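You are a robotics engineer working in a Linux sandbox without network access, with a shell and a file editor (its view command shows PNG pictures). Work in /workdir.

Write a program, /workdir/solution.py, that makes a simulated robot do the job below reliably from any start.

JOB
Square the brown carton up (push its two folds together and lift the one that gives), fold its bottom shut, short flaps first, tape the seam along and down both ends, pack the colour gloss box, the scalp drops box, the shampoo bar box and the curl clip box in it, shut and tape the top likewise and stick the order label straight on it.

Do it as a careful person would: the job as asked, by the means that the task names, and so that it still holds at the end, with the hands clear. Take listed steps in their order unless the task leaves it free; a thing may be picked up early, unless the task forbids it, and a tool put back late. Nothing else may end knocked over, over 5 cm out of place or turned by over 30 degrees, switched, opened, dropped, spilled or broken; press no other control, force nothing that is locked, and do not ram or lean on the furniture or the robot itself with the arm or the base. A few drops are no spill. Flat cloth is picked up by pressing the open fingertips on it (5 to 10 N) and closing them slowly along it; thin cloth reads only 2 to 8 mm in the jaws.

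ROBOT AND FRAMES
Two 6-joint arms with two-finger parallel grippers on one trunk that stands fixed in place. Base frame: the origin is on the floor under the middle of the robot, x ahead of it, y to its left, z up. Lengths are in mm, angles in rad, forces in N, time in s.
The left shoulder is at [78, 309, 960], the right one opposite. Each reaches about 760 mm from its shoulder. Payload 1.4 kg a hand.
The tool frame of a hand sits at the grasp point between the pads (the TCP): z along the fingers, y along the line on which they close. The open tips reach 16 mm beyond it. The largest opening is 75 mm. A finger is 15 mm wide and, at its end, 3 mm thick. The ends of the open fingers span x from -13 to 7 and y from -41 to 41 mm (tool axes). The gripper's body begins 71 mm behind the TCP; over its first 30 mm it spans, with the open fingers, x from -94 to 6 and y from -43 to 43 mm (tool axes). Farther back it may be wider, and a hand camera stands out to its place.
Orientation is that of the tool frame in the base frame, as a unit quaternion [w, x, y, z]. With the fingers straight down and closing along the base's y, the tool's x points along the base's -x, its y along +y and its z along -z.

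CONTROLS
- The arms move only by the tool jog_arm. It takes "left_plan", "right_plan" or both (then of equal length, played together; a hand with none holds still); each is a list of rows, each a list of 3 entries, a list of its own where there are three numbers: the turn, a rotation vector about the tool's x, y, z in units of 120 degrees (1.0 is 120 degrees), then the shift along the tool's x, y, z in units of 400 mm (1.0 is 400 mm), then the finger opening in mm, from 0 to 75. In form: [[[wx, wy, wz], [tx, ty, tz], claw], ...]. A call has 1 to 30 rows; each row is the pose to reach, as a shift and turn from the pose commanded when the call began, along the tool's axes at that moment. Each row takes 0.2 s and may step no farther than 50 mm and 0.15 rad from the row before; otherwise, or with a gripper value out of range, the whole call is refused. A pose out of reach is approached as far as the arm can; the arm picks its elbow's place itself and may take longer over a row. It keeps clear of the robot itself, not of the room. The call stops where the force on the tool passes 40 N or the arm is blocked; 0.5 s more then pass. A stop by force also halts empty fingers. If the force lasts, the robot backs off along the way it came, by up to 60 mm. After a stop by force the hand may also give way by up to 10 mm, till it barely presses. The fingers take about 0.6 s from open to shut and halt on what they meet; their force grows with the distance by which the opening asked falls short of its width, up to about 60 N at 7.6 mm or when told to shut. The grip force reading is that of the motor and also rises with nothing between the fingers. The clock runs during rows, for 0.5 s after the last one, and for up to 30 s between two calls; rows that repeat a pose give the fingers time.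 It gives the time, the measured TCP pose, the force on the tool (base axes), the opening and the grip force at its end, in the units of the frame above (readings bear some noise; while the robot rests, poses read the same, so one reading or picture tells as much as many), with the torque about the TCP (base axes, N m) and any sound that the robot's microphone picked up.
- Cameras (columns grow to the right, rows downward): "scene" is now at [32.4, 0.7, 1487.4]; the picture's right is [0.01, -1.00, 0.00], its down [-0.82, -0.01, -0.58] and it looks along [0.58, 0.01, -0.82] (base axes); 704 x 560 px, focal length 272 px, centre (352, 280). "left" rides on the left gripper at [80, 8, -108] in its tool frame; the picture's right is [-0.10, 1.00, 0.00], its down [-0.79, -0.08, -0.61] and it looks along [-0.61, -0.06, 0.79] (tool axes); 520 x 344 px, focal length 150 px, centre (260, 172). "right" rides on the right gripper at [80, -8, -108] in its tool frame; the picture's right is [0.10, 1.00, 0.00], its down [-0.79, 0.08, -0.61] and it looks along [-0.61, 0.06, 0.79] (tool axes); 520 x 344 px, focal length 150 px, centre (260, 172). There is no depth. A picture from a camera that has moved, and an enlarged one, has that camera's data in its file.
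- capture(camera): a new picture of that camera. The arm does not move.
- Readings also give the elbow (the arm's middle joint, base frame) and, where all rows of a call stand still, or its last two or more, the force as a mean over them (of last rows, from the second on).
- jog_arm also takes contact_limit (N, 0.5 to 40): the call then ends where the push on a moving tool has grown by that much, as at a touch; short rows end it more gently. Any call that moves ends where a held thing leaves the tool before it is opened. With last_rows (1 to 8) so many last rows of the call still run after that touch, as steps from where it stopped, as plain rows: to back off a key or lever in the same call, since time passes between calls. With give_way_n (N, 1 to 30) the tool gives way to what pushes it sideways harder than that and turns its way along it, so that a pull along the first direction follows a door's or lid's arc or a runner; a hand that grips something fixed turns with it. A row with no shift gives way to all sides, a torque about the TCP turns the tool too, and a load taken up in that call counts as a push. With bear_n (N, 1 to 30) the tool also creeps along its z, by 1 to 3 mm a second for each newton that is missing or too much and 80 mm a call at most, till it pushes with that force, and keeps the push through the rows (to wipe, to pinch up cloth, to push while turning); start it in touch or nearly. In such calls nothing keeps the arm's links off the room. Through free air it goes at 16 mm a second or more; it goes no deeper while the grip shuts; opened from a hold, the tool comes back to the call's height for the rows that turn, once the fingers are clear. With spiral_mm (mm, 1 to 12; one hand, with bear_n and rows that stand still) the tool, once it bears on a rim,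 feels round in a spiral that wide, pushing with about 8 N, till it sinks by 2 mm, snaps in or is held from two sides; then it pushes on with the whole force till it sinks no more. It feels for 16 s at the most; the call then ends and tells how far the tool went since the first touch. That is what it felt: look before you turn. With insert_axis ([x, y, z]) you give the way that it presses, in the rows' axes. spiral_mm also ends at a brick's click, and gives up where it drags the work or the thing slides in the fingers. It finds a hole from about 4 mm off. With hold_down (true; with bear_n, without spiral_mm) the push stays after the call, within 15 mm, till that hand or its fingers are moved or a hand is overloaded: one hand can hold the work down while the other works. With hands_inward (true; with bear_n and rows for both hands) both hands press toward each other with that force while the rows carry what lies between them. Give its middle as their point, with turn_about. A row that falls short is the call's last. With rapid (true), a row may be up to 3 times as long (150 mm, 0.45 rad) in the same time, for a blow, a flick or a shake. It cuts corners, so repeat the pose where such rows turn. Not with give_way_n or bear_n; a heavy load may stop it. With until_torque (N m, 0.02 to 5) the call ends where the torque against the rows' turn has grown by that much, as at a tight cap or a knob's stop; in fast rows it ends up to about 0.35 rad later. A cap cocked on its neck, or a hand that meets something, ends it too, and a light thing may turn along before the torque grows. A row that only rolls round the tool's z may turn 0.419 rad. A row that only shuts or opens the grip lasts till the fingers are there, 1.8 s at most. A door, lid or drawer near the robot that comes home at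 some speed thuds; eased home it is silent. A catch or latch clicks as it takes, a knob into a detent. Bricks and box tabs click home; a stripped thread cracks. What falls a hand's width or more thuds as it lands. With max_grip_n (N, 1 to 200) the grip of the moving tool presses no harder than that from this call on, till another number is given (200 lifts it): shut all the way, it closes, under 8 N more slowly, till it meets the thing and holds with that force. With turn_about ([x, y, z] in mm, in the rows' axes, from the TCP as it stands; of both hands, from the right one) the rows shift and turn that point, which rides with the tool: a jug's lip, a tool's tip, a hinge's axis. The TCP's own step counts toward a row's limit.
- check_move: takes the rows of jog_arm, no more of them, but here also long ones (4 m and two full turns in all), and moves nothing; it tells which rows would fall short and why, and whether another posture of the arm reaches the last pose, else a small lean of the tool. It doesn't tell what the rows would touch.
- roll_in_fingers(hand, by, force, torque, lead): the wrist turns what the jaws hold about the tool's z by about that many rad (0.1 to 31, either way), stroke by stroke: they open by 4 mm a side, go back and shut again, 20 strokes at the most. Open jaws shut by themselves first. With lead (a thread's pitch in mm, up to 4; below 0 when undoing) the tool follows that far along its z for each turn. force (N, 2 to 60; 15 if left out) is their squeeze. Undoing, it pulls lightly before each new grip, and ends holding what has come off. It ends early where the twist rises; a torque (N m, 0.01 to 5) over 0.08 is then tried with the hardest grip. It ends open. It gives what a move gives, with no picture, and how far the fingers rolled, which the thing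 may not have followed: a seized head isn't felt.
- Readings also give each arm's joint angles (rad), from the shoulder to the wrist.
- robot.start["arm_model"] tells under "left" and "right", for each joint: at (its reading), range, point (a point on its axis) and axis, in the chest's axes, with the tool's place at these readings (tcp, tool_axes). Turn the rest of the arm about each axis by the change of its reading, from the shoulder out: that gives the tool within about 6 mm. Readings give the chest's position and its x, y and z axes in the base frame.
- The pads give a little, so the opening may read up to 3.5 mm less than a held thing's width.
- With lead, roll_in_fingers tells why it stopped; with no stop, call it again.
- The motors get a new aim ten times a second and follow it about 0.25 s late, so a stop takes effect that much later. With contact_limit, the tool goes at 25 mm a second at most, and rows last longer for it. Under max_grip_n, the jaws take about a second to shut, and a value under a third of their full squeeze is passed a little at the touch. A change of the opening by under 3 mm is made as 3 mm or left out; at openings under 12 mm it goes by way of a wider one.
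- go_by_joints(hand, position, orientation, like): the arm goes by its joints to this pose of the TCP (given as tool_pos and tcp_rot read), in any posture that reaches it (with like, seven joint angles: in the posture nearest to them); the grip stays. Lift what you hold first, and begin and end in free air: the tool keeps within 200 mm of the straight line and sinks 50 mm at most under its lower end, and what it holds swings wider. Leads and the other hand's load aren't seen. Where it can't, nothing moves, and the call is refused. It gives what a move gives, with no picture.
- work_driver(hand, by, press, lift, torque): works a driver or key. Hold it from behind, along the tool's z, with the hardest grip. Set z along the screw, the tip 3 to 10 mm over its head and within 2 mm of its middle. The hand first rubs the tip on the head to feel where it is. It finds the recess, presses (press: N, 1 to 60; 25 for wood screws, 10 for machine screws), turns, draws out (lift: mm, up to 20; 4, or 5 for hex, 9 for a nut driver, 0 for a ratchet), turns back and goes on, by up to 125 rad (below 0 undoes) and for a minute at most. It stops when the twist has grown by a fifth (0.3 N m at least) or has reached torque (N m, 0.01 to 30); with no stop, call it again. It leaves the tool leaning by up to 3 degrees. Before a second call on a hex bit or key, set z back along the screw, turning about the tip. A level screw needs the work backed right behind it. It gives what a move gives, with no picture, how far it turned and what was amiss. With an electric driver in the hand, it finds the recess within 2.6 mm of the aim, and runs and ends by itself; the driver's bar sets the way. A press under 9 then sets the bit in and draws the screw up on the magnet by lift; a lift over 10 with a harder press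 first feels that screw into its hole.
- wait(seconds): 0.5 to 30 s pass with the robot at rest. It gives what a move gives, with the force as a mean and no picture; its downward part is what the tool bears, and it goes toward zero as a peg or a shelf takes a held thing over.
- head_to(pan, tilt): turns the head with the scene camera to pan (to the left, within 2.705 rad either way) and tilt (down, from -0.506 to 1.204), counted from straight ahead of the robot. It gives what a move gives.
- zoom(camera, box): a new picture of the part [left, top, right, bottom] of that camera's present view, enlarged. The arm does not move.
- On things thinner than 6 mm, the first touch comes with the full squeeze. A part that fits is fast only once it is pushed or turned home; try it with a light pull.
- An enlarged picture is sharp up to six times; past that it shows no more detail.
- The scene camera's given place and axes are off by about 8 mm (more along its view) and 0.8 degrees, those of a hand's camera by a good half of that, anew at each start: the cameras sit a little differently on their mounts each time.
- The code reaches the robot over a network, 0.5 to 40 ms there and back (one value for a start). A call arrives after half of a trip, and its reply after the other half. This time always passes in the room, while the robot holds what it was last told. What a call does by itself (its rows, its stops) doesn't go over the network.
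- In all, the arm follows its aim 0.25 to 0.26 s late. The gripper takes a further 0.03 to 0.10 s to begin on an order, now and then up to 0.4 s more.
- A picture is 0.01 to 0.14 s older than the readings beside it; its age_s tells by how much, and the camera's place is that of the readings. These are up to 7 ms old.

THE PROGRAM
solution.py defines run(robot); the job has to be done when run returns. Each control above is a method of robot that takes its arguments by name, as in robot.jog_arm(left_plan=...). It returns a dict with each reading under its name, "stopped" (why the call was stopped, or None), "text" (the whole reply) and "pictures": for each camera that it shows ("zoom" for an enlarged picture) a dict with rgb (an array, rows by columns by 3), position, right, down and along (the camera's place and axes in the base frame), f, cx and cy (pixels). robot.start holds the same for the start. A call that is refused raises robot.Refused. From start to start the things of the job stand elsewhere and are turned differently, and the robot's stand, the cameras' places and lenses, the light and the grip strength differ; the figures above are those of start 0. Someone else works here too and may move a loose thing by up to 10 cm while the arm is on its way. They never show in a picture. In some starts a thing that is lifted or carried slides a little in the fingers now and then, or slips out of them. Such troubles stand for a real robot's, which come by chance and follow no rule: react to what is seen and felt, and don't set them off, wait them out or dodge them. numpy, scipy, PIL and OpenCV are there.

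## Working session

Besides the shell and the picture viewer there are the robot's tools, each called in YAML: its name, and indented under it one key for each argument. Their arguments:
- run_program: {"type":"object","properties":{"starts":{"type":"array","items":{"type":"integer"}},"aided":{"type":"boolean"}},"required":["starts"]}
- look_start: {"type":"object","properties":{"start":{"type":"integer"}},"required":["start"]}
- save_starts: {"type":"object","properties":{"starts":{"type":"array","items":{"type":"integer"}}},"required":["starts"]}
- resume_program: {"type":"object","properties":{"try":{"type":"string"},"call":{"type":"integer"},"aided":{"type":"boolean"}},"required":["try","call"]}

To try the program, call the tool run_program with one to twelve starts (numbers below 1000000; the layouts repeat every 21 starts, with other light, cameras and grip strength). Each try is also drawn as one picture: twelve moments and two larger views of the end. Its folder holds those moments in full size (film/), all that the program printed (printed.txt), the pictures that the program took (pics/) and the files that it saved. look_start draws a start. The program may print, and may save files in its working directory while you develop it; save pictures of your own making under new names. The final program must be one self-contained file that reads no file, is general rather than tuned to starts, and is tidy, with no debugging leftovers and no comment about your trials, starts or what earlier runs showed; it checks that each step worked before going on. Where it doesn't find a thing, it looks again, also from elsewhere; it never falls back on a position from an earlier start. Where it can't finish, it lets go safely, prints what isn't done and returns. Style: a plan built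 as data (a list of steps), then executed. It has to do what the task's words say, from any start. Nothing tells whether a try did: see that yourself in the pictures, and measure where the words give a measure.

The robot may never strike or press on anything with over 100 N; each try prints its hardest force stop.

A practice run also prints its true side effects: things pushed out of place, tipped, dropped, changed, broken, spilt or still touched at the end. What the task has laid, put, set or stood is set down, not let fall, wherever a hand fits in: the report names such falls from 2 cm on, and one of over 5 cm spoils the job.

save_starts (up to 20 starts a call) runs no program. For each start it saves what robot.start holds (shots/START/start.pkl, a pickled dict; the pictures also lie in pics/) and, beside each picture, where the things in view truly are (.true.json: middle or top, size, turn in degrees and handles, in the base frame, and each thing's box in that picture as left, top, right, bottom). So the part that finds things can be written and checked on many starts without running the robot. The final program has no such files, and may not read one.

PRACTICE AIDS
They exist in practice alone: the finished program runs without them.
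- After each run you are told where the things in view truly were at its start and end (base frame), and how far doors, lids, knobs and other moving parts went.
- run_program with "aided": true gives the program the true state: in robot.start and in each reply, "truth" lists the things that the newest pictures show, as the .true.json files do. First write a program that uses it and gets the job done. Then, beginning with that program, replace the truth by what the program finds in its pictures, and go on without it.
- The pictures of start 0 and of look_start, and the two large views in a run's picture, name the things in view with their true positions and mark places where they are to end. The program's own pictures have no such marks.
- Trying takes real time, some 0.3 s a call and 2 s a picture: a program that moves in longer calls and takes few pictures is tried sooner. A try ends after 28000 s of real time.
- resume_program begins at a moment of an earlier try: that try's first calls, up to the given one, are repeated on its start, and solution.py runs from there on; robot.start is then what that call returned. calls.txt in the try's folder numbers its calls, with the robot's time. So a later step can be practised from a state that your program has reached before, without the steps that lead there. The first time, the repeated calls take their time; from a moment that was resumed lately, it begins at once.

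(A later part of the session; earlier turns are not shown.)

```bash
cd /workdir && ls src dev && wc -l src/*.py && cat src/10_geometry.py src/20_arms.py
```

```text
dev:
cal.py
cal12.pkl
cal2.py
cal3.py
cal4.py
cal5.py
cal6.py
cal7.py
core.py
data.py
design.py
e1.py
e10.py
e11.py
e12.py
e13.py
e13b.py
e14.py
e2.py
e3.py
e4.py
e5.py
e6.py
e7.py
e8.py
e9.py
fake.py
fit.py
harness.py
ik.py
imp.py
kin.py
last.sh
layouts.py
lib0.py
mk.sh
mont.py
reach.py
reach2.py
replay.py
vis.py
x0.py
x1.py
x10.py
x11.py
x12.py
x13.py
x14.py
x15.py
x16.py
x17.py
x18.py
x19.py
x2.py
x20.py
x3.py
x4.py
x5.py
x6.py
x7.py
x8.py
x9.py

src:
10_geometry.py
20_arms.py
30_things.py
40_eyes.py
45_fit.py
60_job.py
62_survey.py
70_carton.py
72_flaps.py
74_tape.py
76_pack.py
  163 src/10_geometry.py
  433 src/20_arms.py
   85 src/30_things.py
  208 src/40_eyes.py
  207 src/45_fit.py
  161 src/60_job.py
   71 src/62_survey.py
  215 src/70_carton.py
   48 src/72_flaps.py
   71 src/74_tape.py
  106 src/76_pack.py
 1768 total
"""Makes up a flat carton, packs four boxes in it, tapes it shut and labels it.

Lengths are in mm, forces in N, and angles in degrees except those of the joints.
"""
from contextlib import suppress
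from dataclasses import dataclass, field, replace
from functools import cached_property, lru_cache
from itertools import combinations, product

import cv2
import numpy as np
from scipy import ndimage, optimize, sparse
from scipy.spatial.transform import Rotation

# ---------------------------------------------------------------- geometry

EX, EY, EZ = np.eye(3)
ZERO = np.zeros(3)


class Failed(Exception):
    """A step did not come out as it should."""


def vec(*values):
    return np.array(values, float)


def norm(v):
    return float(np.linalg.norm(v))


def unit(v):
    return np.asarray(v, float) / norm(v)


def sin(degrees):
    return np.sin(np.radians(degrees))


def cos(degrees):
    return np.cos(np.radians(degrees))


def heading(degrees):
    return vec(cos(degrees), sin(degrees), 0)


def azimuth(v):
    return float(np.degrees(np.arctan2(v[1], v[0])))


def wrap(degrees, period=360):
    return (degrees + period / 2) % period - period / 2


def level(v):
    return vec(v[0], v[1], 0)


def rot(axis, degrees):
    return Rotation.from_rotvec(unit(axis) * np.radians(degrees)).as_matrix()


def rotvec(R):
    return Rotation.from_matrix(R).as_rotvec()


def turned(v):
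    return Rotation.from_rotvec(v).as_matrix()


def frame(z, x=None, y=None):
    """Axes with the given z, and x or y as near to the given one as can be."""
    z = unit(z)
    if x is None:
        x = np.cross(y, z)
    x = unit(x - z * (z @ x))
    return np.column_stack([x, np.cross(z, x), z])


@dataclass
class Solid:
    """A box in space: its middle, its axes as columns, and its size along them."""
    centre: np.ndarray
    axes: np.ndarray
    size: np.ndarray

    def at(self, x, y, z):
        return self.centre + self.axes @ vec(x, y, z)

    @property
    def yaw(self):
        return azimuth(self.axes[:, 0])

    def corners(self):
        return self.centre + np.array(list(product((-0.5, 0.5), repeat=3))) * self.size @ self.axes.T

    def edges(self, eye=None):
        """The two ends of each edge, in its own axes."""
        corners = np.array(list(product((-0.5, 0.5), repeat=3))) * self.size
        return np.array([(corners[i], corners[i | bit]) for bit in (4, 2, 1) for i in range(8) if not i & bit])

    def slabs(self):
        """The normals of its pairs of faces, and their distances from the middle."""
        return self.axes.T, self.size / 2

    def outline(self):
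        """Points along the edges, as spheres of no size."""
        points = np.concatenate([np.linspace(a, b, int(norm(b - a) / 20) + 2) for a, b in Solid.edges(self)])
        return np.column_stack([self.centre + points @ self.axes.T, np.zeros(len(points))])

    def hides(self, eye, points):
        normals, halves = self.slabs()
        start, run = normals @ (eye - self.centre), (points - eye) @ normals.T + 1e-9
        crossings = np.sort([(side * np.maximum(halves - 0.3, 0) - start) / run for side in (-1, 1)], axis=0)
        return crossings[0].max(1).clip(0) < crossings[1].min(1).clip(None, 1)


class Drum(Solid):
    """A cylinder along its z."""

    def edges(self, eye=EX):
        """Its rims, and its two flanks as they show from the eye."""
        local, (radius, _, half) = (eye - self.centre) @ self.axes, self.size / 2
        spread = np.degrees(np.arccos(min(radius / max(norm(local[:2]), 1), 1)))
        flanks = [[radius * heading(azimuth(local) + side * spread) + z * EZ for z in (-half, half)] for side in (-1, 1)]
        return np.array(flanks + [[radius * heading(a + b) + z * EZ for b in (-6, 6)] for a in range(0, 360, 12) for z in (-half, half)])

    def slabs(self):
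        normals = np.array([EZ] + [heading(a) for a in range(0, 180, 20)])
        return normals @ self.axes.T, np.r_[self.size[2], np.full(9, 0.98 * self.size[0])] / 2


def place_of(thing):
    return vec(*thing.centre[:2], thing.yaw)


def standing(x, y, floor, yaw, size):
    return Solid(vec(x, y, floor + size[2] / 2), rot(EZ, yaw), vec(*size))


def gaps(spheres, solids):
    """Distance of each sphere (x, y, z, radius) from the nearest of the solids."""
    centres, axes, sizes = (np.array([getattr(s, k) for s in solids]) for k in ("centre", "axes", "size"))
    d = np.abs((spheres[None, :, :3] - centres[:, None]) @ axes) - sizes[:, None] / 2
    return (np.linalg.norm(np.maximum(d, 0), axis=2) + np.minimum(d.max(2), 0)).min(0) - spheres[:, 3]


def clearance(solids, others):
    return float(gaps(np.vstack([solid.outline() for solid in solids]), others).min())


def best_of(options, score):
    """The option that scores highest; score is told the best so far, and may give up on an option that cannot beat it."""
    best, high = None, -np.inf
    for option in options:
        value = score(option, high)
        if value > high:
            best, high = option, value
    return best, high


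# ---------------------------------------------------------------- the arms

SIDE = {"left": 1, "right": -1}
OTHER = {"left": "right", "right": "left"}
DOWN = np.diag([-1.0, 1.0, -1.0])
LOW = vec(-2.583, -1.536, 0.30, -1.536, 0.035, -2.059)
HIGH = vec(3.019, 2.059, 3.054, 1.536, 3.107, 2.059)
STIFFNESS = vec(80, 80, 80, 10, 10, 10)
FRICTION = np.radians([0.42, 1.3, 1.3, 1.4, 1.0, 0.7])
SAG = np.radians([0.04, 0.06, 0.06, 0.5, 0.9, 0.9])
UPPER_ARM, FOREARM, FOREARM_RISE = 264.0, np.hypot(245, 60), np.arctan2(60, 245)
TIP = 16.0
OPEN = 75.0


def shoulder_of(hand):
    return vec(60, 300 * SIDE[hand], 960)


def inverse(hand, p, R):
    """Joint angles for a tool pose; beyond reach the elbow's angle comes out under its limit."""
    s = SIDE[hand]
    z = R[:, 2]
    w = p - 166.3 * z - 44 * R[:, 0] - shoulder_of(hand)
    yaw = np.arctan2(w[1], w[0])
    out, across = vec(np.cos(yaw), np.sin(yaw), 0), vec(-np.sin(yaw), np.cos(yaw), 0)
    pitch = np.arctan2(-z[2], z @ out)
    r, h = np.hypot(w[0], w[1]) - 20 - 74 * np.cos(pitch), w[2] + 74 * np.sin(pitch)
    span = np.hypot(r, h)
    shoulder = np.arctan2(r, h) - np.arccos(np.clip((UPPER_ARM**2 + span**2 - FOREARM**2) / (2 * UPPER_ARM * span), -1, 1))
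    fore = FOREARM_RISE - np.arctan2(h - UPPER_ARM * np.cos(shoulder), r - UPPER_ARM * np.sin(shoulder))
    elbow = fore - shoulder + np.pi / 2 - max(0.0, span - UPPER_ARM - FOREARM) / 100
    x0 = -np.sin(pitch) * out - np.cos(pitch) * EZ
    roll = np.arctan2(-R[:, 1] @ x0, R[:, 0] @ x0)
    return vec(-s * yaw, shoulder, elbow, pitch - fore, np.pi / 2 + s * np.arcsin(np.clip(z @ across, -1, 1)), -s * roll)


def turn_about(axis, angle):
    R, i, j = np.eye(3), (axis + 1) % 3, (axis + 2) % 3
    R[i, i] = R[j, j] = np.cos(angle)
    R[j, i] = np.sin(angle)
    R[i, j] = -R[j, i]
    return R


def chain(hand, q):
    """Tool position and axes, and a point on and the direction of each joint's axis."""
    s = SIDE[hand]
    R0 = turn_about(2, -s * q[0])
    R1 = R0 @ turn_about(1, q[1])
    R2 = R1 @ turn_about(1, q[2] - np.pi / 2)
    R3 = R2 @ turn_about(1, q[3])
    R4 = R3 @ turn_about(2, s * (q[4] - np.pi / 2))
    R5 = R4 @ turn_about(0, -s * q[5])
    base = shoulder_of(hand)
    shoulder = base + 20 * R0[:, 0]
    elbow = shoulder + UPPER_ARM * R1[:, 2]
    wrist = elbow + R2 @ vec(245, 0, 60)
    hub = wrist + 74 * R3[:, 0]
    tcp = hub + R5 @ vec(166.3, 0, -44)
    axes = np.array([-s * EZ, R0[:, 1], R0[:, 1], R0[:, 1], s * R3[:, 2], -s * R4[:, 0]])
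    return tcp, np.column_stack([-R5[:, 2], R5[:, 1], R5[:, 0]]), np.array([base, shoulder, elbow, wrist, hub, hub]), axes


def jacobian(hand, q):
    tcp, _, points, axes = chain(hand, q)
    return np.vstack([np.cross(axes, tcp - points).T / 1000, axes.T])


def droop(hand, q):
    """How far the gears, behind the readings, give way to the arm's own weight."""
    tcp, R, points, axes = chain(hand, q)
    centres = [*(points[1:4] + points[2:5]) / 2, tcp + R @ vec(-40, 0, -110)]
    torque = np.zeros(6)
    for centre, weight, joints in zip(centres, (12.8, 9.8, 4.4, 7.4), (2, 3, 4, 6)):
        torque[:joints] += (axes * np.cross((centre - points) / 1000, -weight * EZ)).sum(1)[:joints]
    return SAG * torque


@dataclass
class Way:
    """A waypoint: TCP position, tool axes, opening, and the force and torque to exert there. None keeps the last."""
    p: np.ndarray = None
    R: np.ndarray = None
    grip: float = None
    force: np.ndarray = None
    torque: np.ndarray = None

    def after(self, last):
        return replace(last, **{k: v for k, v in vars(self).items() if v is not None})

    def toward(self, other, f):
        R = self.R @ Rotation.from_rotvec(rotvec(self.R.T @ other.R) * f).as_matrix()
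        return Way(self.p + f * (other.p - self.p), R, other.grip,
                   self.force + f * (other.force - self.force), self.torque + f * (other.torque - self.torque))

    def moved(self, shift, force=None):
        return replace(self, p=self.p + shift, force=self.force if force is None else force)

    @property
    def tip(self):
        return self.p + TIP * self.R[:, 2]


def tip_at(point, R, grip=0.0, force=ZERO):
    return Way(point - TIP * R[:, 2], R, grip, force, np.cross(TIP * R[:, 2], force) / 1000)


def touching(point, way, R, push=0.0):
    """The shut fingertips on a face, pushing this way into it; a push under 0 is a gap of so many mm."""
    local = way @ R
    corner = vec(4.0 if local[0] > 0 else -9.0, np.copysign(3.0, local[1]), 0)
    return tip_at(point - (corner @ local + max(-push, 0)) * way, R, force=max(push, 0) * way)


@dataclass
class Load:
    """What a hand holds, in tool axes: its weight, its centre of mass and spheres that wrap it."""
    weight: float = 0.0
    centre: np.ndarray = field(default_factory=lambda: ZERO)
    spheres: np.ndarray = field(default_factory=lambda: np.empty((0, 4)))


@lru_cache(maxsize=None)
def hand_spheres(hand, grip):
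    """Spheres that wrap the fingers (from the tips on), the gripper and its camera, in tool axes."""
    finger = [(-3, 2, 11, 6), (-3, 3, 0, 8), (-5, 5, -15, 10), (-6, 7, -34, 12), (-24, 7, -38, 11), (-8, 11, -56, 15), (-34, 11, -58, 15), (-60, 9, -63, 12)]
    fingers = [(x, s * (grip / 2 + y), z, r) for x, y, z, r in finger for s in (1, -1)]
    body = [(x, y, -88, 22) for x in (-76, -44, -12) for y in (-26, 0, 26)]
    motor = [(-44, 0, -125, 36), (-44, 0, -166, 40)]
    camera = [(80, 8 * SIDE[hand], -108, 20), (52, 4 * SIDE[hand], -112, 14), (22, 0, -112, 16)]
    return np.array(fingers + body + motor + camera, float)


class Arm:
    """One arm's true state, and what its soft joints must be told to get where they should be.

    Apart from what they sag, its true joint angles lie by zero off their readings, and the whole arm by shift off its drawing.
    """

    def __init__(self, hand, reading):
        self.hand, self.zero, self.shift = hand, np.zeros(6), ZERO
        self.band = np.array([-FRICTION, FRICTION])
        self.sense = np.zeros(6, int)
        self.load = Load()
        self.goal = Way(None, DOWN, OPEN, ZERO, ZERO)
        self.read(reading)
        self.command = self.reading.copy()
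        self.goal = replace(self.goal, p=self.p, R=self.R)

    def read(self, reading):
        self.reading = np.delete(reading[self.hand + "_joint angles"], 2)
        self.width = reading[self.hand + "_width"]
        q = self.reading + self.zero
        self.q = q + droop(self.hand, q) - SAG * self.effort(self.goal, q)
        self.p, self.R = self.pose(self.q)

    def pose(self, q):
        p, R = chain(self.hand, q)[:2]
        return p + self.shift, R

    def solve(self, way):
        return inverse(self.hand, way.p - self.shift, way.R)

    def within(self, q, room):
        return np.clip(q, LOW + self.zero + room, HIGH + self.zero - room)

    def margin(self, way):
        """How far the joint nearest to a limit is from it at this waypoint."""
        q = self.solve(way) - self.zero
        return float(min((q - LOW).min(), (HIGH - q).min()))

    @property
    def tip(self):
        return self.p + TIP * self.R[:, 2]

    def spheres(self, q, grip, loaded=True):
        tcp, R, (_, shoulder, elbow, wrist, _, _), _ = chain(self.hand, q)
        local = np.vstack([hand_spheres(self.hand, round(grip)), (self.load if loaded else Load()).spheres])
        links = [(*(wrist + f * (elbow - wrist)), 48) for f in (0, 0.25, 0.5, 0.75, 1)] + [(*(elbow + shoulder) / 2, 50)]
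        return np.vstack([np.column_stack([tcp + local[:, :3] @ R.T, local[:, 3]]), links]) + np.r_[self.shift, 0]

    def spheres_at(self, way):
        return self.spheres(self.solve(way), way.grip)

    def effort(self, way, q):
        """The joints' torques that bear the load and exert the force wanted."""
        up = self.load.weight * EZ
        return jacobian(self.hand, q).T @ np.r_[way.force + up, way.torque + np.cross(way.R @ self.load.centre / 1000, up)]

    def lead(self, way, q):
        """By how much a command must differ from the true joint angles, were there no friction."""
        return self.effort(way, q) * (1 / STIFFNESS + SAG) - droop(self.hand, q) - self.zero

    def commands(self, ways):
        """Joint commands that lead the waypoints by what friction and force take."""
        at, out = self.q.copy(), []
        for way in ways:
            q = self.solve(way)
            moves = np.abs(q - at) > 0.0015
            self.sense = np.where(moves, np.sign(q - at), self.sense).astype(int)
            at = np.where(moves, q, at)
            friction = np.where(self.sense > 0, self.band[1], np.where(self.sense < 0, self.band[0], 0))
            out.append(np.clip(at + friction + self.lead(way, q), LOW + 0.015, HIGH - 0.015))
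        return out

    def learn(self, before):
        """After a move through free air: take the lag of each joint that slid as its friction."""
        lag = self.command - self.q - self.lead(self.goal, self.q)
        short = (self.solve(self.goal) - self.q) * self.sense > 0
        for j, sense in enumerate(self.sense):
            if sense and (short[j] or abs(self.q[j] - before[j]) > 0.003):
                self.band[int(sense > 0), j] = sense * np.clip(sense * lag[j], 0, 2.2 * FRICTION[j])

    def miss(self):
        return norm(self.p - self.goal.p), np.degrees(norm(rotvec(self.R.T @ self.goal.R)))


def apart(a, b):
    """The gap between two sets of spheres."""
    return float((np.linalg.norm(a[:, None, :3] - b[None, :, :3], axis=2) - a[:, None, 3] - b[None, :, 3]).min())


class Router:
    """Finds a way through free air for one arm, in joint space."""
    STRIDE = 0.06

    def __init__(self, arm, goal, solids, other=None):
        self.arm, self.solids, self.other = arm, solids, other
        self.clear = 28.0
        self.grips = {arm.goal.grip, goal.grip}
        self.start, self.end = arm.solve(arm.goal), arm.solve(goal)
        self.ends = [(s[:, :3], self.gaps(s)) for s in map(self.spheres, (self.start, self.end))]

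    def spheres(self, q):
        return np.vstack([self.arm.spheres(q, grip) for grip in self.grips])

    def gaps(self, spheres):
        gap = gaps(spheres, self.solids)
        if self.other is not None:
            between = np.linalg.norm(spheres[:, None, :3] - self.other[None, :, :3], axis=2) - self.other[None, :, 3]
            gap = np.minimum(gap, between.min(1) - spheres[:, 3])
        return gap

    def free(self, q):
        """Clear of everything; near either end of the way, by as little as the end itself is."""
        spheres = self.spheres(q)
        need = np.min([gap - 4 + 0.15 * np.linalg.norm(spheres[:, :3] - at, axis=1) for at, gap in self.ends], 0)
        return bool((self.gaps(spheres) >= np.minimum(need, self.clear)).all())

    def line(self, a, b):
        n = int(np.abs(b - a).max() / self.STRIDE) + 1
        return [a + (b - a) * k / n for k in range(1, n + 1)]

    def open(self, *nodes):
        return all(self.free(q) for a, b in zip(nodes, nodes[1:]) for q in self.line(a, b))

    def retreats(self, q):
        """Postures that lie a clear stretch up or back from this one."""
        p, R = self.arm.pose(q)
        shifts = [d * r for r in (50, 110, 180) for d in (EZ, -R[:, 2], unit(EZ - R[:, 2]))]
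        postures = (self.arm.within(self.arm.solve(Way(p + shift, R)), 0.1) for shift in shifts)
        return [q] + [r for r in postures if self.open(q, r)]

    def nodes(self):
        if self.open(self.start, self.end):
            return [self.start, self.end]
        firsts, lasts = self.retreats(self.start), self.retreats(self.end)

        def length(vias):
            return np.abs(np.diff([self.start, *vias, self.end], axis=0)).max(1).sum()

        for vias in sorted(product(firsts, lasts), key=length)[:40]:
            if self.open(*vias):
                return [self.start, *vias, self.end]
        rng = np.random.default_rng(0)
        for spread in np.linspace(0.2, 1.0, 250):
            a, b = firsts[rng.integers(len(firsts))], lasts[rng.integers(len(lasts))]
            via = self.arm.within(a + rng.random() * (b - a) + spread * rng.normal(size=6) * vec(0.7, 0.6, 0.6, 0.8, 0.6, 0.4), 0.1)
            if self.free(via) and self.open(a, via, b):
                return [self.start, a, via, b, self.end]
        return None

    def path(self):
        nodes = self.nodes()
        if nodes is None:
            self.clear = 10.0
            nodes = self.nodes()
        return nodes and [q for a, b in zip(nodes, nodes[1:]) if norm(b - a) > 1e-6 for q in self.line(a, b)] + [self.end]


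class Body:
    """Moves the two arms."""

    def __init__(self, robot):
        self.robot = robot
        self.last = robot.start
        self.arms = {hand: Arm(hand, self.last) for hand in SIDE}
        self.left, self.right = self.arms["left"], self.arms["right"]

    def take(self, reply):
        self.last = reply
        for arm in self.arms.values():
            arm.read(reply)
        return reply

    def spheres(self):
        return np.vstack([arm.spheres(arm.q, arm.width, loaded=False) for arm in self.arms.values()])

    def wait(self, seconds):
        self.take(self.robot.wait(seconds=seconds))

    def play(self, rows, **options):
        """Send joint commands with openings, cut up to suit the limits of a row and of a call."""
        def told(h, q):
            return chain(h, q)[:2]

        poses = {h: [told(h, self.arms[h].command) + (None, self.arms[h].command)] for h in rows}
        for row in zip(*rows.values()):
            parts = 1
            for h, (q, _) in zip(rows, row):
                (p, R), (p0, R0) = told(h, q), poses[h][-1][:2]
                parts = max(parts, int(norm(p - p0) / 46) + 1, int(norm(rotvec(R0.T @ R)) / 0.14) + 1)
            for h, (q, grip) in zip(rows, row):
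                poses[h] += [told(h, part) + (grip, part) for part in np.linspace(poses[h][-1][3], q, parts + 1)[1:]]
        done, total = 0, len(poses[next(iter(rows))]) - 1
        while done < total:
            end = done + 1
            while end < min(done + 30, total) and all(np.trace(ps[done][1].T @ ps[end + 1][1]) > -0.5 for ps in poses.values()):
                end += 1
            plans = {}
            for h, ps in poses.items():
                p0, R0 = ps[done][:2]
                plans[h + "_plan"] = [[(rotvec(R0.T @ R) / np.radians(120)).tolist(), (R0.T @ (p - p0) / 400).tolist(), float(grip)]
                                      for p, R, grip, _ in ps[done + 1:end + 1]]
            stopped = self.take(self.robot.jog_arm(**plans, **options))["stopped"]
            for h, ps in poses.items():
                self.arms[h].command = self.arms[h].reading.copy() if stopped else ps[end][3]
            if stopped:
                return False
            done = end
        return True

    def move(self, left=None, right=None, step=35, turn=7, hold=0, exact=0, **options):
        """Straight from waypoint to waypoint, by at most step and turn a row; with exact, set right at the end so many times."""
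        paths = {}
        for h, ways in (("left", left), ("right", right)):
            if ways is not None:
                paths[h] = [self.arms[h].goal]
                for way in ways if isinstance(ways, list) else [ways]:
                    paths[h].append(way.after(paths[h][-1]))
        fine = {h: [] for h in paths}
        for i in range(1, max(map(len, paths.values()))):
            legs = {h: (path[min(i - 1, len(path) - 1)], path[min(i, len(path) - 1)]) for h, path in paths.items()}
            n = max(int(max(norm(b.p - a.p) / step, np.degrees(norm(rotvec(a.R.T @ b.R))) / turn, norm(b.force - a.force) / 3) - 1e-6) + 1
                    for a, b in legs.values())
            for h, (a, b) in legs.items():
                fine[h] += [a.toward(b, k / n) for k in range(1, n + 1)]
        for _ in range(exact + 1):
            before, rows = {h: self.arms[h].q.copy() for h in fine}, {}
            for h, ways in fine.items():
                ways = ways + ways[-1:] * max(hold, 2 if exact else 0)
                rows[h] = list(zip(self.arms[h].commands(ways), (way.grip for way in ways)))
                self.arms[h].goal = ways[-1]
            if not self.play(rows, **options):
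                return False
            if exact:
                for h in fine:
                    self.arms[h].learn(before[h])
            if all(off < 1.5 and turned < 0.7 for off, turned in (self.arms[h].miss() for h in fine)):
                break
            fine = {h: ways[-1:] for h, ways in fine.items()}
        return True

    def follow(self, paths, goals, exact):
        """Along paths in joint space, all ending together."""
        n = max(len(path) for path in paths.values()) * 2 // 3 + 1
        ways = {}
        for h, path in paths.items():
            ways[h] = [Way(*self.arms[h].pose(path[int(np.ceil(len(path) * k / n)) - 1]), goals[h].grip if 3 * k > n else None, ZERO, ZERO)
                       for k in range(1, n)] + [goals[h]]
        free = self.move(**ways, step=46, turn=8)
        for h in paths:
            self.remind(h)
        if not free or any(self.arms[h].miss()[0] > 30 for h in paths):
            raise Failed("an arm was held up on its way")
        if exact:
            self.move(**{h: Way() for h in paths}, exact=exact)

    def remind(self, hand):
        """Give the arm its command as a whole: a row that falls short leaves it aiming elsewhere."""
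        q = self.arms[hand].command
        p, R = chain(hand, q)[:2]
        with suppress(self.robot.Refused):
            self.take(self.robot.go_by_joints(hand=hand, position=p.tolist(), like=np.insert(q, 2, 0).tolist(),
                                              orientation=np.roll(Rotation.from_matrix(R).as_quat(), 1).tolist()))

    def travel(self, solids, exact=0, **goals):
        """Through free air, round the solids and round each other."""
        goals = {h: way.after(replace(self.arms[h].goal, force=ZERO, torque=ZERO)) for h, way in goals.items()}
        now = {h: arm.spheres_at(arm.goal) for h, arm in self.arms.items()}
        if len(goals) == 2:
            paths = {h: Router(self.arms[h], goals[h], solids).path() for h in goals}
            if all(paths.values()):
                spheres = [[self.arms[h].spheres(path[int(f * (len(path) - 1))], goals[h].grip) for h, path in paths.items()]
                           for f in np.linspace(0, 1, 25)]
                between = [apart(*pair) for pair in spheres]
                if min(between) >= min(35, between[0] - 2, between[-1] - 2):
                    return self.follow(paths, goals, exact)
        for order in (list(goals), list(goals)[::-1])[:len(goals)]:
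            there, paths = dict(now), {}
            for h in order:
                paths[h] = Router(self.arms[h], goals[h], solids, there[OTHER[h]]).path()
                there[h] = self.arms[h].spheres_at(goals[h])
            if all(paths.values()):
                for h in order:
                    self.follow({h: paths[h]}, goals, exact)
                return None
        raise Failed("no free way for the arm")

    def ease(self, hand, stations, enough=-np.inf):
        """How comfortably the arm takes these waypoints, each among its solids: 1 with room to spare, 0 at a limit or in touch.

        The fingertips may touch, and the rest of the fingers needs less room than the hand.
        """
        ease = min(self.arms[hand].margin(way) for way, _ in stations) / 0.3
        for way, solids in stations:
            if ease > enough and solids:
                gap = gaps(self.arms[hand].spheres_at(way), solids)
                ease = min(ease, gap[6:16].min() / 12, gap[16:].min() / 25)
        return ease
```

```bash
cd /workdir && cat src/30_things.py src/40_eyes.py
```

```text
# ---------------------------------------------------------------- the things of the job

TABLE = 740.0
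LENGTH, WIDTH, HEIGHT, BOARD, FLAP = 220.0, 150.0, 96.0, 3.5, 76.0
WALLS = ("front", "right", "back", "left")
BOTTOM, TOP = -1, 1
BOXES = {"colour gloss box": (36, 125, 36), "scalp drops box": (36, 100, 36), "shampoo bar box": (50, 70, 30), "curl clip box": (45, 65, 25)}
LABEL = "order label"
TRUNK = [standing(0, 0, 0, 0, (100, 100, 1550)), standing(10, 0, 832, 0, (304, 864, 29))]


@dataclass
class Carton:
    """Its axes run along the front wall from right to left, from front to back, and from bottom to top.

    The angle between its walls is 2 when it is flat; a flap's angle is 0 in line with its wall and 90 when shut.
    """
    centre: np.ndarray
    axes: np.ndarray
    angle: float = 90.0
    flaps: dict = field(default_factory=lambda: dict.fromkeys(product(WALLS, (BOTTOM, TOP)), 0.0))

    @property
    def along(self):
        return self.axes[:, 0]

    @property
    def yaw(self):
        return azimuth(self.along)

    def creases(self):
        """The middles of the four creases between the walls, from the front wall's left end round."""
        long, short = LENGTH * self.along, WIDTH * (sin(self.angle) * self.axes[:, 1] - cos(self.angle) * self.along)
        return [self.centre + (i * long + j * short) / 2 for i, j in ((1, -1), (-1, -1), (-1, 1), (1, 1))]

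    def wall(self, name):
        """A wall, with its x along it, its y inward and its z toward the top."""
        k = WALLS.index(name)
        a, b = (self.creases() * 2)[k:k + 2]
        axes = frame(self.axes[:, 2], x=a - b)
        return Solid((a + b) / 2 - axes[:, 1] * BOARD / 2, axes, vec(norm(a - b), BOARD, HEIGHT - (0, 8)[k % 2]))

    def hinge(self, name, end):
        """The middle of a flap's crease, the way its wall runs on from there, and the way inward."""
        wall = self.wall(name)
        return wall.at(0, 0, end * wall.size[2] / 2), end * wall.axes[:, 2], wall.axes[:, 1]

    def on_flap(self, name, end, angle, radius, off=0.0):
        """A point so far from a flap's crease and so far off its outer face, with the flap at this angle."""
        point, on, inward = self.hinge(name, end)
        return point + radius * (cos(angle) * on + sin(angle) * inward) + (BOARD / 2 + off) * (sin(angle) * on - cos(angle) * inward)

    def flap(self, name, end):
        wall, point = self.wall(name), self.hinge(name, end)[0]
        middle = self.on_flap(name, end, self.flaps[name, end], FLAP / 2, -BOARD / 2)
        return Solid(middle, frame(middle - point, x=wall.axes[:, 0]), vec(wall.size[0] - 4, BOARD, FLAP))

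    def solids(self):
        return [self.wall(name) for name in WALLS] + [self.flap(*key) for key in self.flaps]

    def floor(self):
        return min(solid.corners()[:, 2].min() for solid in self.solids())

    def put(self, xy, axes=None, **changes):
        """The same carton at rest on the table somewhere else."""
        there = replace(self, centre=vec(xy[0], xy[1], 0), axes=self.axes if axes is None else axes, **changes)
        return replace(there, centre=there.centre + (TABLE - there.floor()) * EZ)

    def placed(self, x, y, yaw, **changes):
        return self.put((x, y), rot(EZ, yaw - self.yaw) @ self.axes, **changes)

    def folded(self, names, end, angle):
        return replace(self, flaps={**self.flaps, **{(name, end): angle for name in names}})

    def sheared(self, angle):
        """At another angle, with the front wall where it is."""
        there = replace(self, angle=angle)
        return replace(there, centre=self.centre + self.creases()[0] - there.creases()[0])


# The tape gun, in its own axes: from the handle to the roller, toward the blade's side, and up as it lies.
GUN, GUN_WEIGHT, GUN_MASS_CENTRE = "tape gun", 4.5, vec(18, -2, -2)
HANDLE, ROLL, ROLLER = vec(-50, -17.5, -4), vec(36, 10, -2), vec(141.5, -49.5, -2)
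GUN_SPHERES = np.array([(u, -17.5, -2, 18) for u in range(-140, -30, 22)] + [(*(ROLL + 30 * heading(a)), 33) for a in range(0, 360, 60)]
                       + [(141.5, -49.5, n, 13) for n in (-16, 0, 16)] + [(100, -30, -18, 18), (122, -35, -14, 17), (122, -32, 12, 15)])
# ---------------------------------------------------------------- the cameras

@dataclass
class Picture:
    """A picture with its camera's place, its axes (right, down, along) as columns, and the pixels that the arms may hide."""
    camera: str
    rgb: np.ndarray
    p: np.ndarray
    R: np.ndarray
    f: float
    c: np.ndarray
    hidden: np.ndarray = None

    @classmethod
    def given(cls, camera, shot):
        return cls(camera, np.asarray(shot["rgb"], np.uint8), vec(*shot["position"]),
                   frame(shot["along"], x=vec(*shot["right"])), shot["f"], vec(shot["cx"], shot["cy"]) - 0.5)

    @property
    def size(self):
        return np.array(self.rgb.shape[1::-1])

    @cached_property
    def hsv(self):
        return cv2.cvtColor(cv2.GaussianBlur(self.rgb / np.float32(255), (0, 0), 1), cv2.COLOR_RGB2HSV).transpose(2, 0, 1)

    @cached_property
    def tones(self):
        """Brightness and, magnified, two colour differences, all as ratios."""
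        logs = np.log(cv2.GaussianBlur(self.rgb.astype(np.float32), (0, 0), 0.7) + 25)
        return logs @ np.float32([(0.33, 2, 0.5), (0.33, -2, 0.5), (0.33, 0, -1)])

    def depth(self, points):
        return (points - self.p) @ self.R[:, 2]

    def pixels(self, points):
        d = (points - self.p) @ self.R
        return self.c + self.f * d[..., :2] / np.maximum(d[..., 2:], 1)

    def beyond(self, pixels):
        """Points far out on the rays through these pixels."""
        return self.p + 3000 * ((pixels - self.c) / self.f @ self.R[:, :2].T + self.R[:, 2])

    def covered(self, spheres):
        """The pixels in which any of the spheres shows."""
        mask = np.zeros(self.rgb.shape[:2], np.uint8)
        ring = np.array([heading(a) for a in range(0, 360, 30)])
        for *centre, radius in spheres:
            if self.depth(vec(*centre)) > radius + 2:
                rim = centre + radius * ring @ frame(centre - self.p, y=self.R[:, 1]).T
                cv2.fillConvexPoly(mask, np.clip(self.pixels(rim), -9999, 9999).astype(np.int32), 1)
        return mask > 0


class Eyes:
    """Takes pictures and tells where they were truly taken from."""

    def __init__(self, body):
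        self.body = body
        self.whole = {camera: Picture.given(camera, shot) for camera, shot in body.robot.start["pictures"].items()}
        self.mounts = {"scene": (ZERO, np.eye(3))}
        for hand, arm in body.arms.items():
            p, R = chain(hand, arm.reading)[:2]
            self.mounts[hand] = (self.whole[hand].p - p) @ R, R.T @ self.whole[hand].R

    def placed(self, picture):
        bearer = self.body.arms.get(picture.camera, self.whole["scene"])
        offset, axes = self.mounts[picture.camera]
        return replace(picture, p=bearer.p + bearer.R @ offset, R=bearer.R @ axes)

    def correct(self, mounts, joints):
        self.mounts = mounts
        for hand, arm in self.body.arms.items():
            arm.zero, arm.shift = joints[hand]
            arm.read(self.body.last)
            arm.goal = replace(arm.goal, p=arm.p, R=arm.R)

    def turn_head(self, pan, tilt):
        self.body.take(self.body.robot.head_to(pan=pan, tilt=tilt))
        self.whole["scene"] = Picture.given("scene", self.body.robot.capture(camera="scene")["pictures"]["scene"])

    def look(self, camera, target=None, span=None):
        """A new picture: the whole view, or one so many mm wide round the target."""
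        if camera in SIDE:
            self.body.wait(0.5)
        if target is None:
            shot = self.body.robot.capture(camera=camera)["pictures"][camera]
        else:
            whole = self.placed(self.whole[camera])
            half = whole.size / 2 * np.clip(span * whole.f / max(whole.depth(target), 1) / whole.size[0], 1 / 6, 1)
            middle = np.clip(whole.pixels(target), half, whole.size - half)
            box = np.r_[middle - half, middle + half].round().astype(int).tolist()
            shot = self.body.robot.zoom(camera=camera, box=box)["pictures"]["zoom"]
        picture = self.placed(Picture.given(camera, shot))
        return replace(picture, hidden=picture.covered(self.body.spheres()))


def sample(image, pixels):
    return cv2.remap(image, pixels.astype(np.float32), None, cv2.INTER_LINEAR, borderMode=cv2.BORDER_REPLICATE)


def landmarks(picture):
    """Marks that can be told again from elsewhere: their rays in the camera's axes, and what they look like.

    They are sought in a stereographic copy, where a wide lens does not stretch them.
    """
    scale = 2 * picture.f * (1.0 if picture.camera == "scene" else 2.2)
    rim = (np.array(list(product((0, 0.5, 1), repeat=2))) * picture.size - picture.c) / picture.f
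    rim = scale * rim / (1 + np.sqrt(1 + (rim**2).sum(1, keepdims=True)))

    def rays(xy):
        s = (xy + rim.min(0)) / scale
        n = (s**2).sum(-1, keepdims=True)
        return np.concatenate([2 * s, 1 - n], -1) / (1 + n)

    grid = rays(np.stack(np.meshgrid(*map(np.arange, np.ptp(rim, axis=0))), -1))
    source = (grid[..., :2] / grid[..., 2:] * picture.f + picture.c).astype(np.float32)
    grey = cv2.remap(cv2.cvtColor(picture.rgb, cv2.COLOR_RGB2GRAY), source, None, cv2.INTER_CUBIC)
    mask = cv2.erode(cv2.remap(255 * (~picture.hidden).astype(np.uint8), source, None, cv2.INTER_NEAREST), np.ones((9, 9), np.uint8))
    marks, looks = cv2.SIFT_create(2500, contrastThreshold=0.02, enable_precise_upscale=True).detectAndCompute(grey, mask)
    if looks is None:
        return np.empty((0, 3)), np.empty((0, 128), np.float32)
    return rays(np.array([mark.pt for mark in marks])), np.sqrt(looks / looks.sum(1, keepdims=True))


def skew(p, ray, other_p, other_ray):
    """By what angle two rays miss each other."""
    base = (other_p - p) / np.linalg.norm(other_p - p, axis=-1, keepdims=True)
    normal, other_normal = np.cross(base, ray), np.cross(base, other_ray)
    return (normal * other_ray).sum(-1) / np.sqrt((normal**2 + other_normal**2).sum(-1) + 1e-4)


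def pair_up(pictures, marks):
    """The marks seen in two pictures from different places: the two pictures' numbers and the two rays."""
    pairs = []
    for a, b in combinations(range(len(pictures)), 2):
        if norm(pictures[a].p - pictures[b].p) < 60 or min(len(marks[a][0]), len(marks[b][0])) < 8:
            continue
        unlike = 1 - marks[a][1] @ marks[b][1].T
        i, j = np.arange(len(unlike)), unlike.argmin(1)
        best, second = np.partition(unlike, 1, axis=1)[:, :2].T
        rays, other_rays = marks[a][0], marks[b][0][j]
        good = (unlike.argmin(0)[j] == i) & (best < 0.6 * second) & (best < 0.12)
        good &= np.abs(skew(pictures[a].p, rays @ pictures[a].R.T, pictures[b].p, other_rays @ pictures[b].R.T)) < 0.17
        if good.sum() >= 8:
            pairs.append((np.full(good.sum(), a), np.full(good.sum(), b), rays[good], other_rays[good]))
    if not pairs:
        raise Failed("the cameras show nothing in common")
    return [np.concatenate(part) for part in zip(*pairs)]


def adjust(poses, doubt, pairs):
    """The errors, each about as large as its doubt, for which the cameras' poses make the pairs of rays meet; and how many then do."""
    a, b, rays, other_rays = pairs
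    x = np.zeros(len(doubt))
    columns = np.hstack([6 * a[:, None] + np.arange(6), 6 * b[:, None] + np.arange(6)]).ravel()
    for slack in (0.08, 0.05, 0.03, 0.015, 0.008, 0.004, 0.003, 0.002, 0.002, 0.002):
        p, R = poses(x * doubt)
        nudged = [poses((x + 0.01 * step) * doubt) for step in np.eye(len(x))]
        motion = np.array([np.hstack([p2 - p, rotvec(R2 @ R.transpose(0, 2, 1))]).ravel() for p2, R2 in nudged]).T / 0.01
        u, v = np.einsum("nij,nj->ni", R[a], rays), np.einsum("nij,nj->ni", R[b], other_rays)
        miss = skew(p[a], u, p[b], v)
        by_shift = [(skew(p[a] + 1e-3 * axis, u, p[b], v) - miss) / 1e-3 for axis in np.eye(3)]
        by_turn = [(skew(p[a], u + 1e-6 * np.cross(axis, u), p[b], v) - miss) / 1e-6 for axis in np.eye(3)]
        by_other_turn = [(skew(p[a], u, p[b], v + 1e-6 * np.cross(axis, v)) - miss) / 1e-6 for axis in np.eye(3)]
        weight = 1 / (1 + (miss / slack)**2) / slack / 3
        slopes = np.column_stack(by_shift + by_turn + [-s for s in by_shift] + by_other_turn) * weight[:, None]
        J = sparse.csr_matrix((slopes.ravel(), columns, np.arange(0, slopes.size + 1, 12)), shape=(len(miss), 6 * len(p)))
        x -= np.linalg.solve(motion.T @ (J.T @ J).toarray() @ motion + np.eye(len(x)), motion.T @ (J.T @ (miss * weight)) + x)
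    met = np.abs(miss) < 0.004
    return x * doubt, np.bincount(np.r_[a[met], b[met]], minlength=len(p))


def calibrate(eyes, shots):
    """Find the errors of the joints, of the arms' places and of the cameras' mounts from pictures of the same things.

    Each shot is a picture, the joint readings of the arm that took it, and its landmarks. It gives the pictures with their true places.
    """
    arms, pictures = eyes.body.arms, [picture for picture, _, _ in shots]
    mount_doubt, arm_doubt = vec(3, 3, 3, 0.007, 0.007, 0.007), vec(0.012, 0.012, 0.012, 0.05, 0.04, 0.04, 10, 10, 6)
    doubt = np.r_[2 * mount_doubt, mount_doubt, mount_doubt, arm_doubt, arm_doubt]

    def errors(x):
        parts = np.split(x, (6, 12, 18, 27))
        mounts = {camera: (eyes.mounts[camera][0] + e[:3], turned(e[3:]) @ eyes.mounts[camera][1]) for camera, e in zip(("scene", *SIDE), parts)}
        return mounts, {hand: (arms[hand].zero + e[:6], arms[hand].shift + e[6:]) for hand, e in zip(SIDE, parts[3:])}

    def poses(x):
        mounts, joints = errors(x)
        out = []
        for picture, reading, _ in shots:
            p, R = eyes.whole["scene"].p, eyes.whole["scene"].R
            if picture.camera in SIDE:
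                zero, shift = joints[picture.camera]
                p, R = chain(picture.camera, reading + zero + droop(picture.camera, reading))[:2]
                p = p + shift
            out.append((p + R @ mounts[picture.camera][0], R @ mounts[picture.camera][1]))
        return [np.array(part) for part in zip(*out)]

    x, met = adjust(poses, doubt, pair_up(pictures, [marks for _, _, marks in shots]))
    log('met', met)
    if min(sum(count > 40 for count, picture in zip(met, pictures) if picture.camera == hand) for hand in SIDE) < 7:
        raise Failed("the cameras do not agree")
    placed = [replace(picture, p=p, R=R) for picture, p, R in zip(pictures, *poses(x))]
    eyes.correct(*errors(x))
    return placed
```

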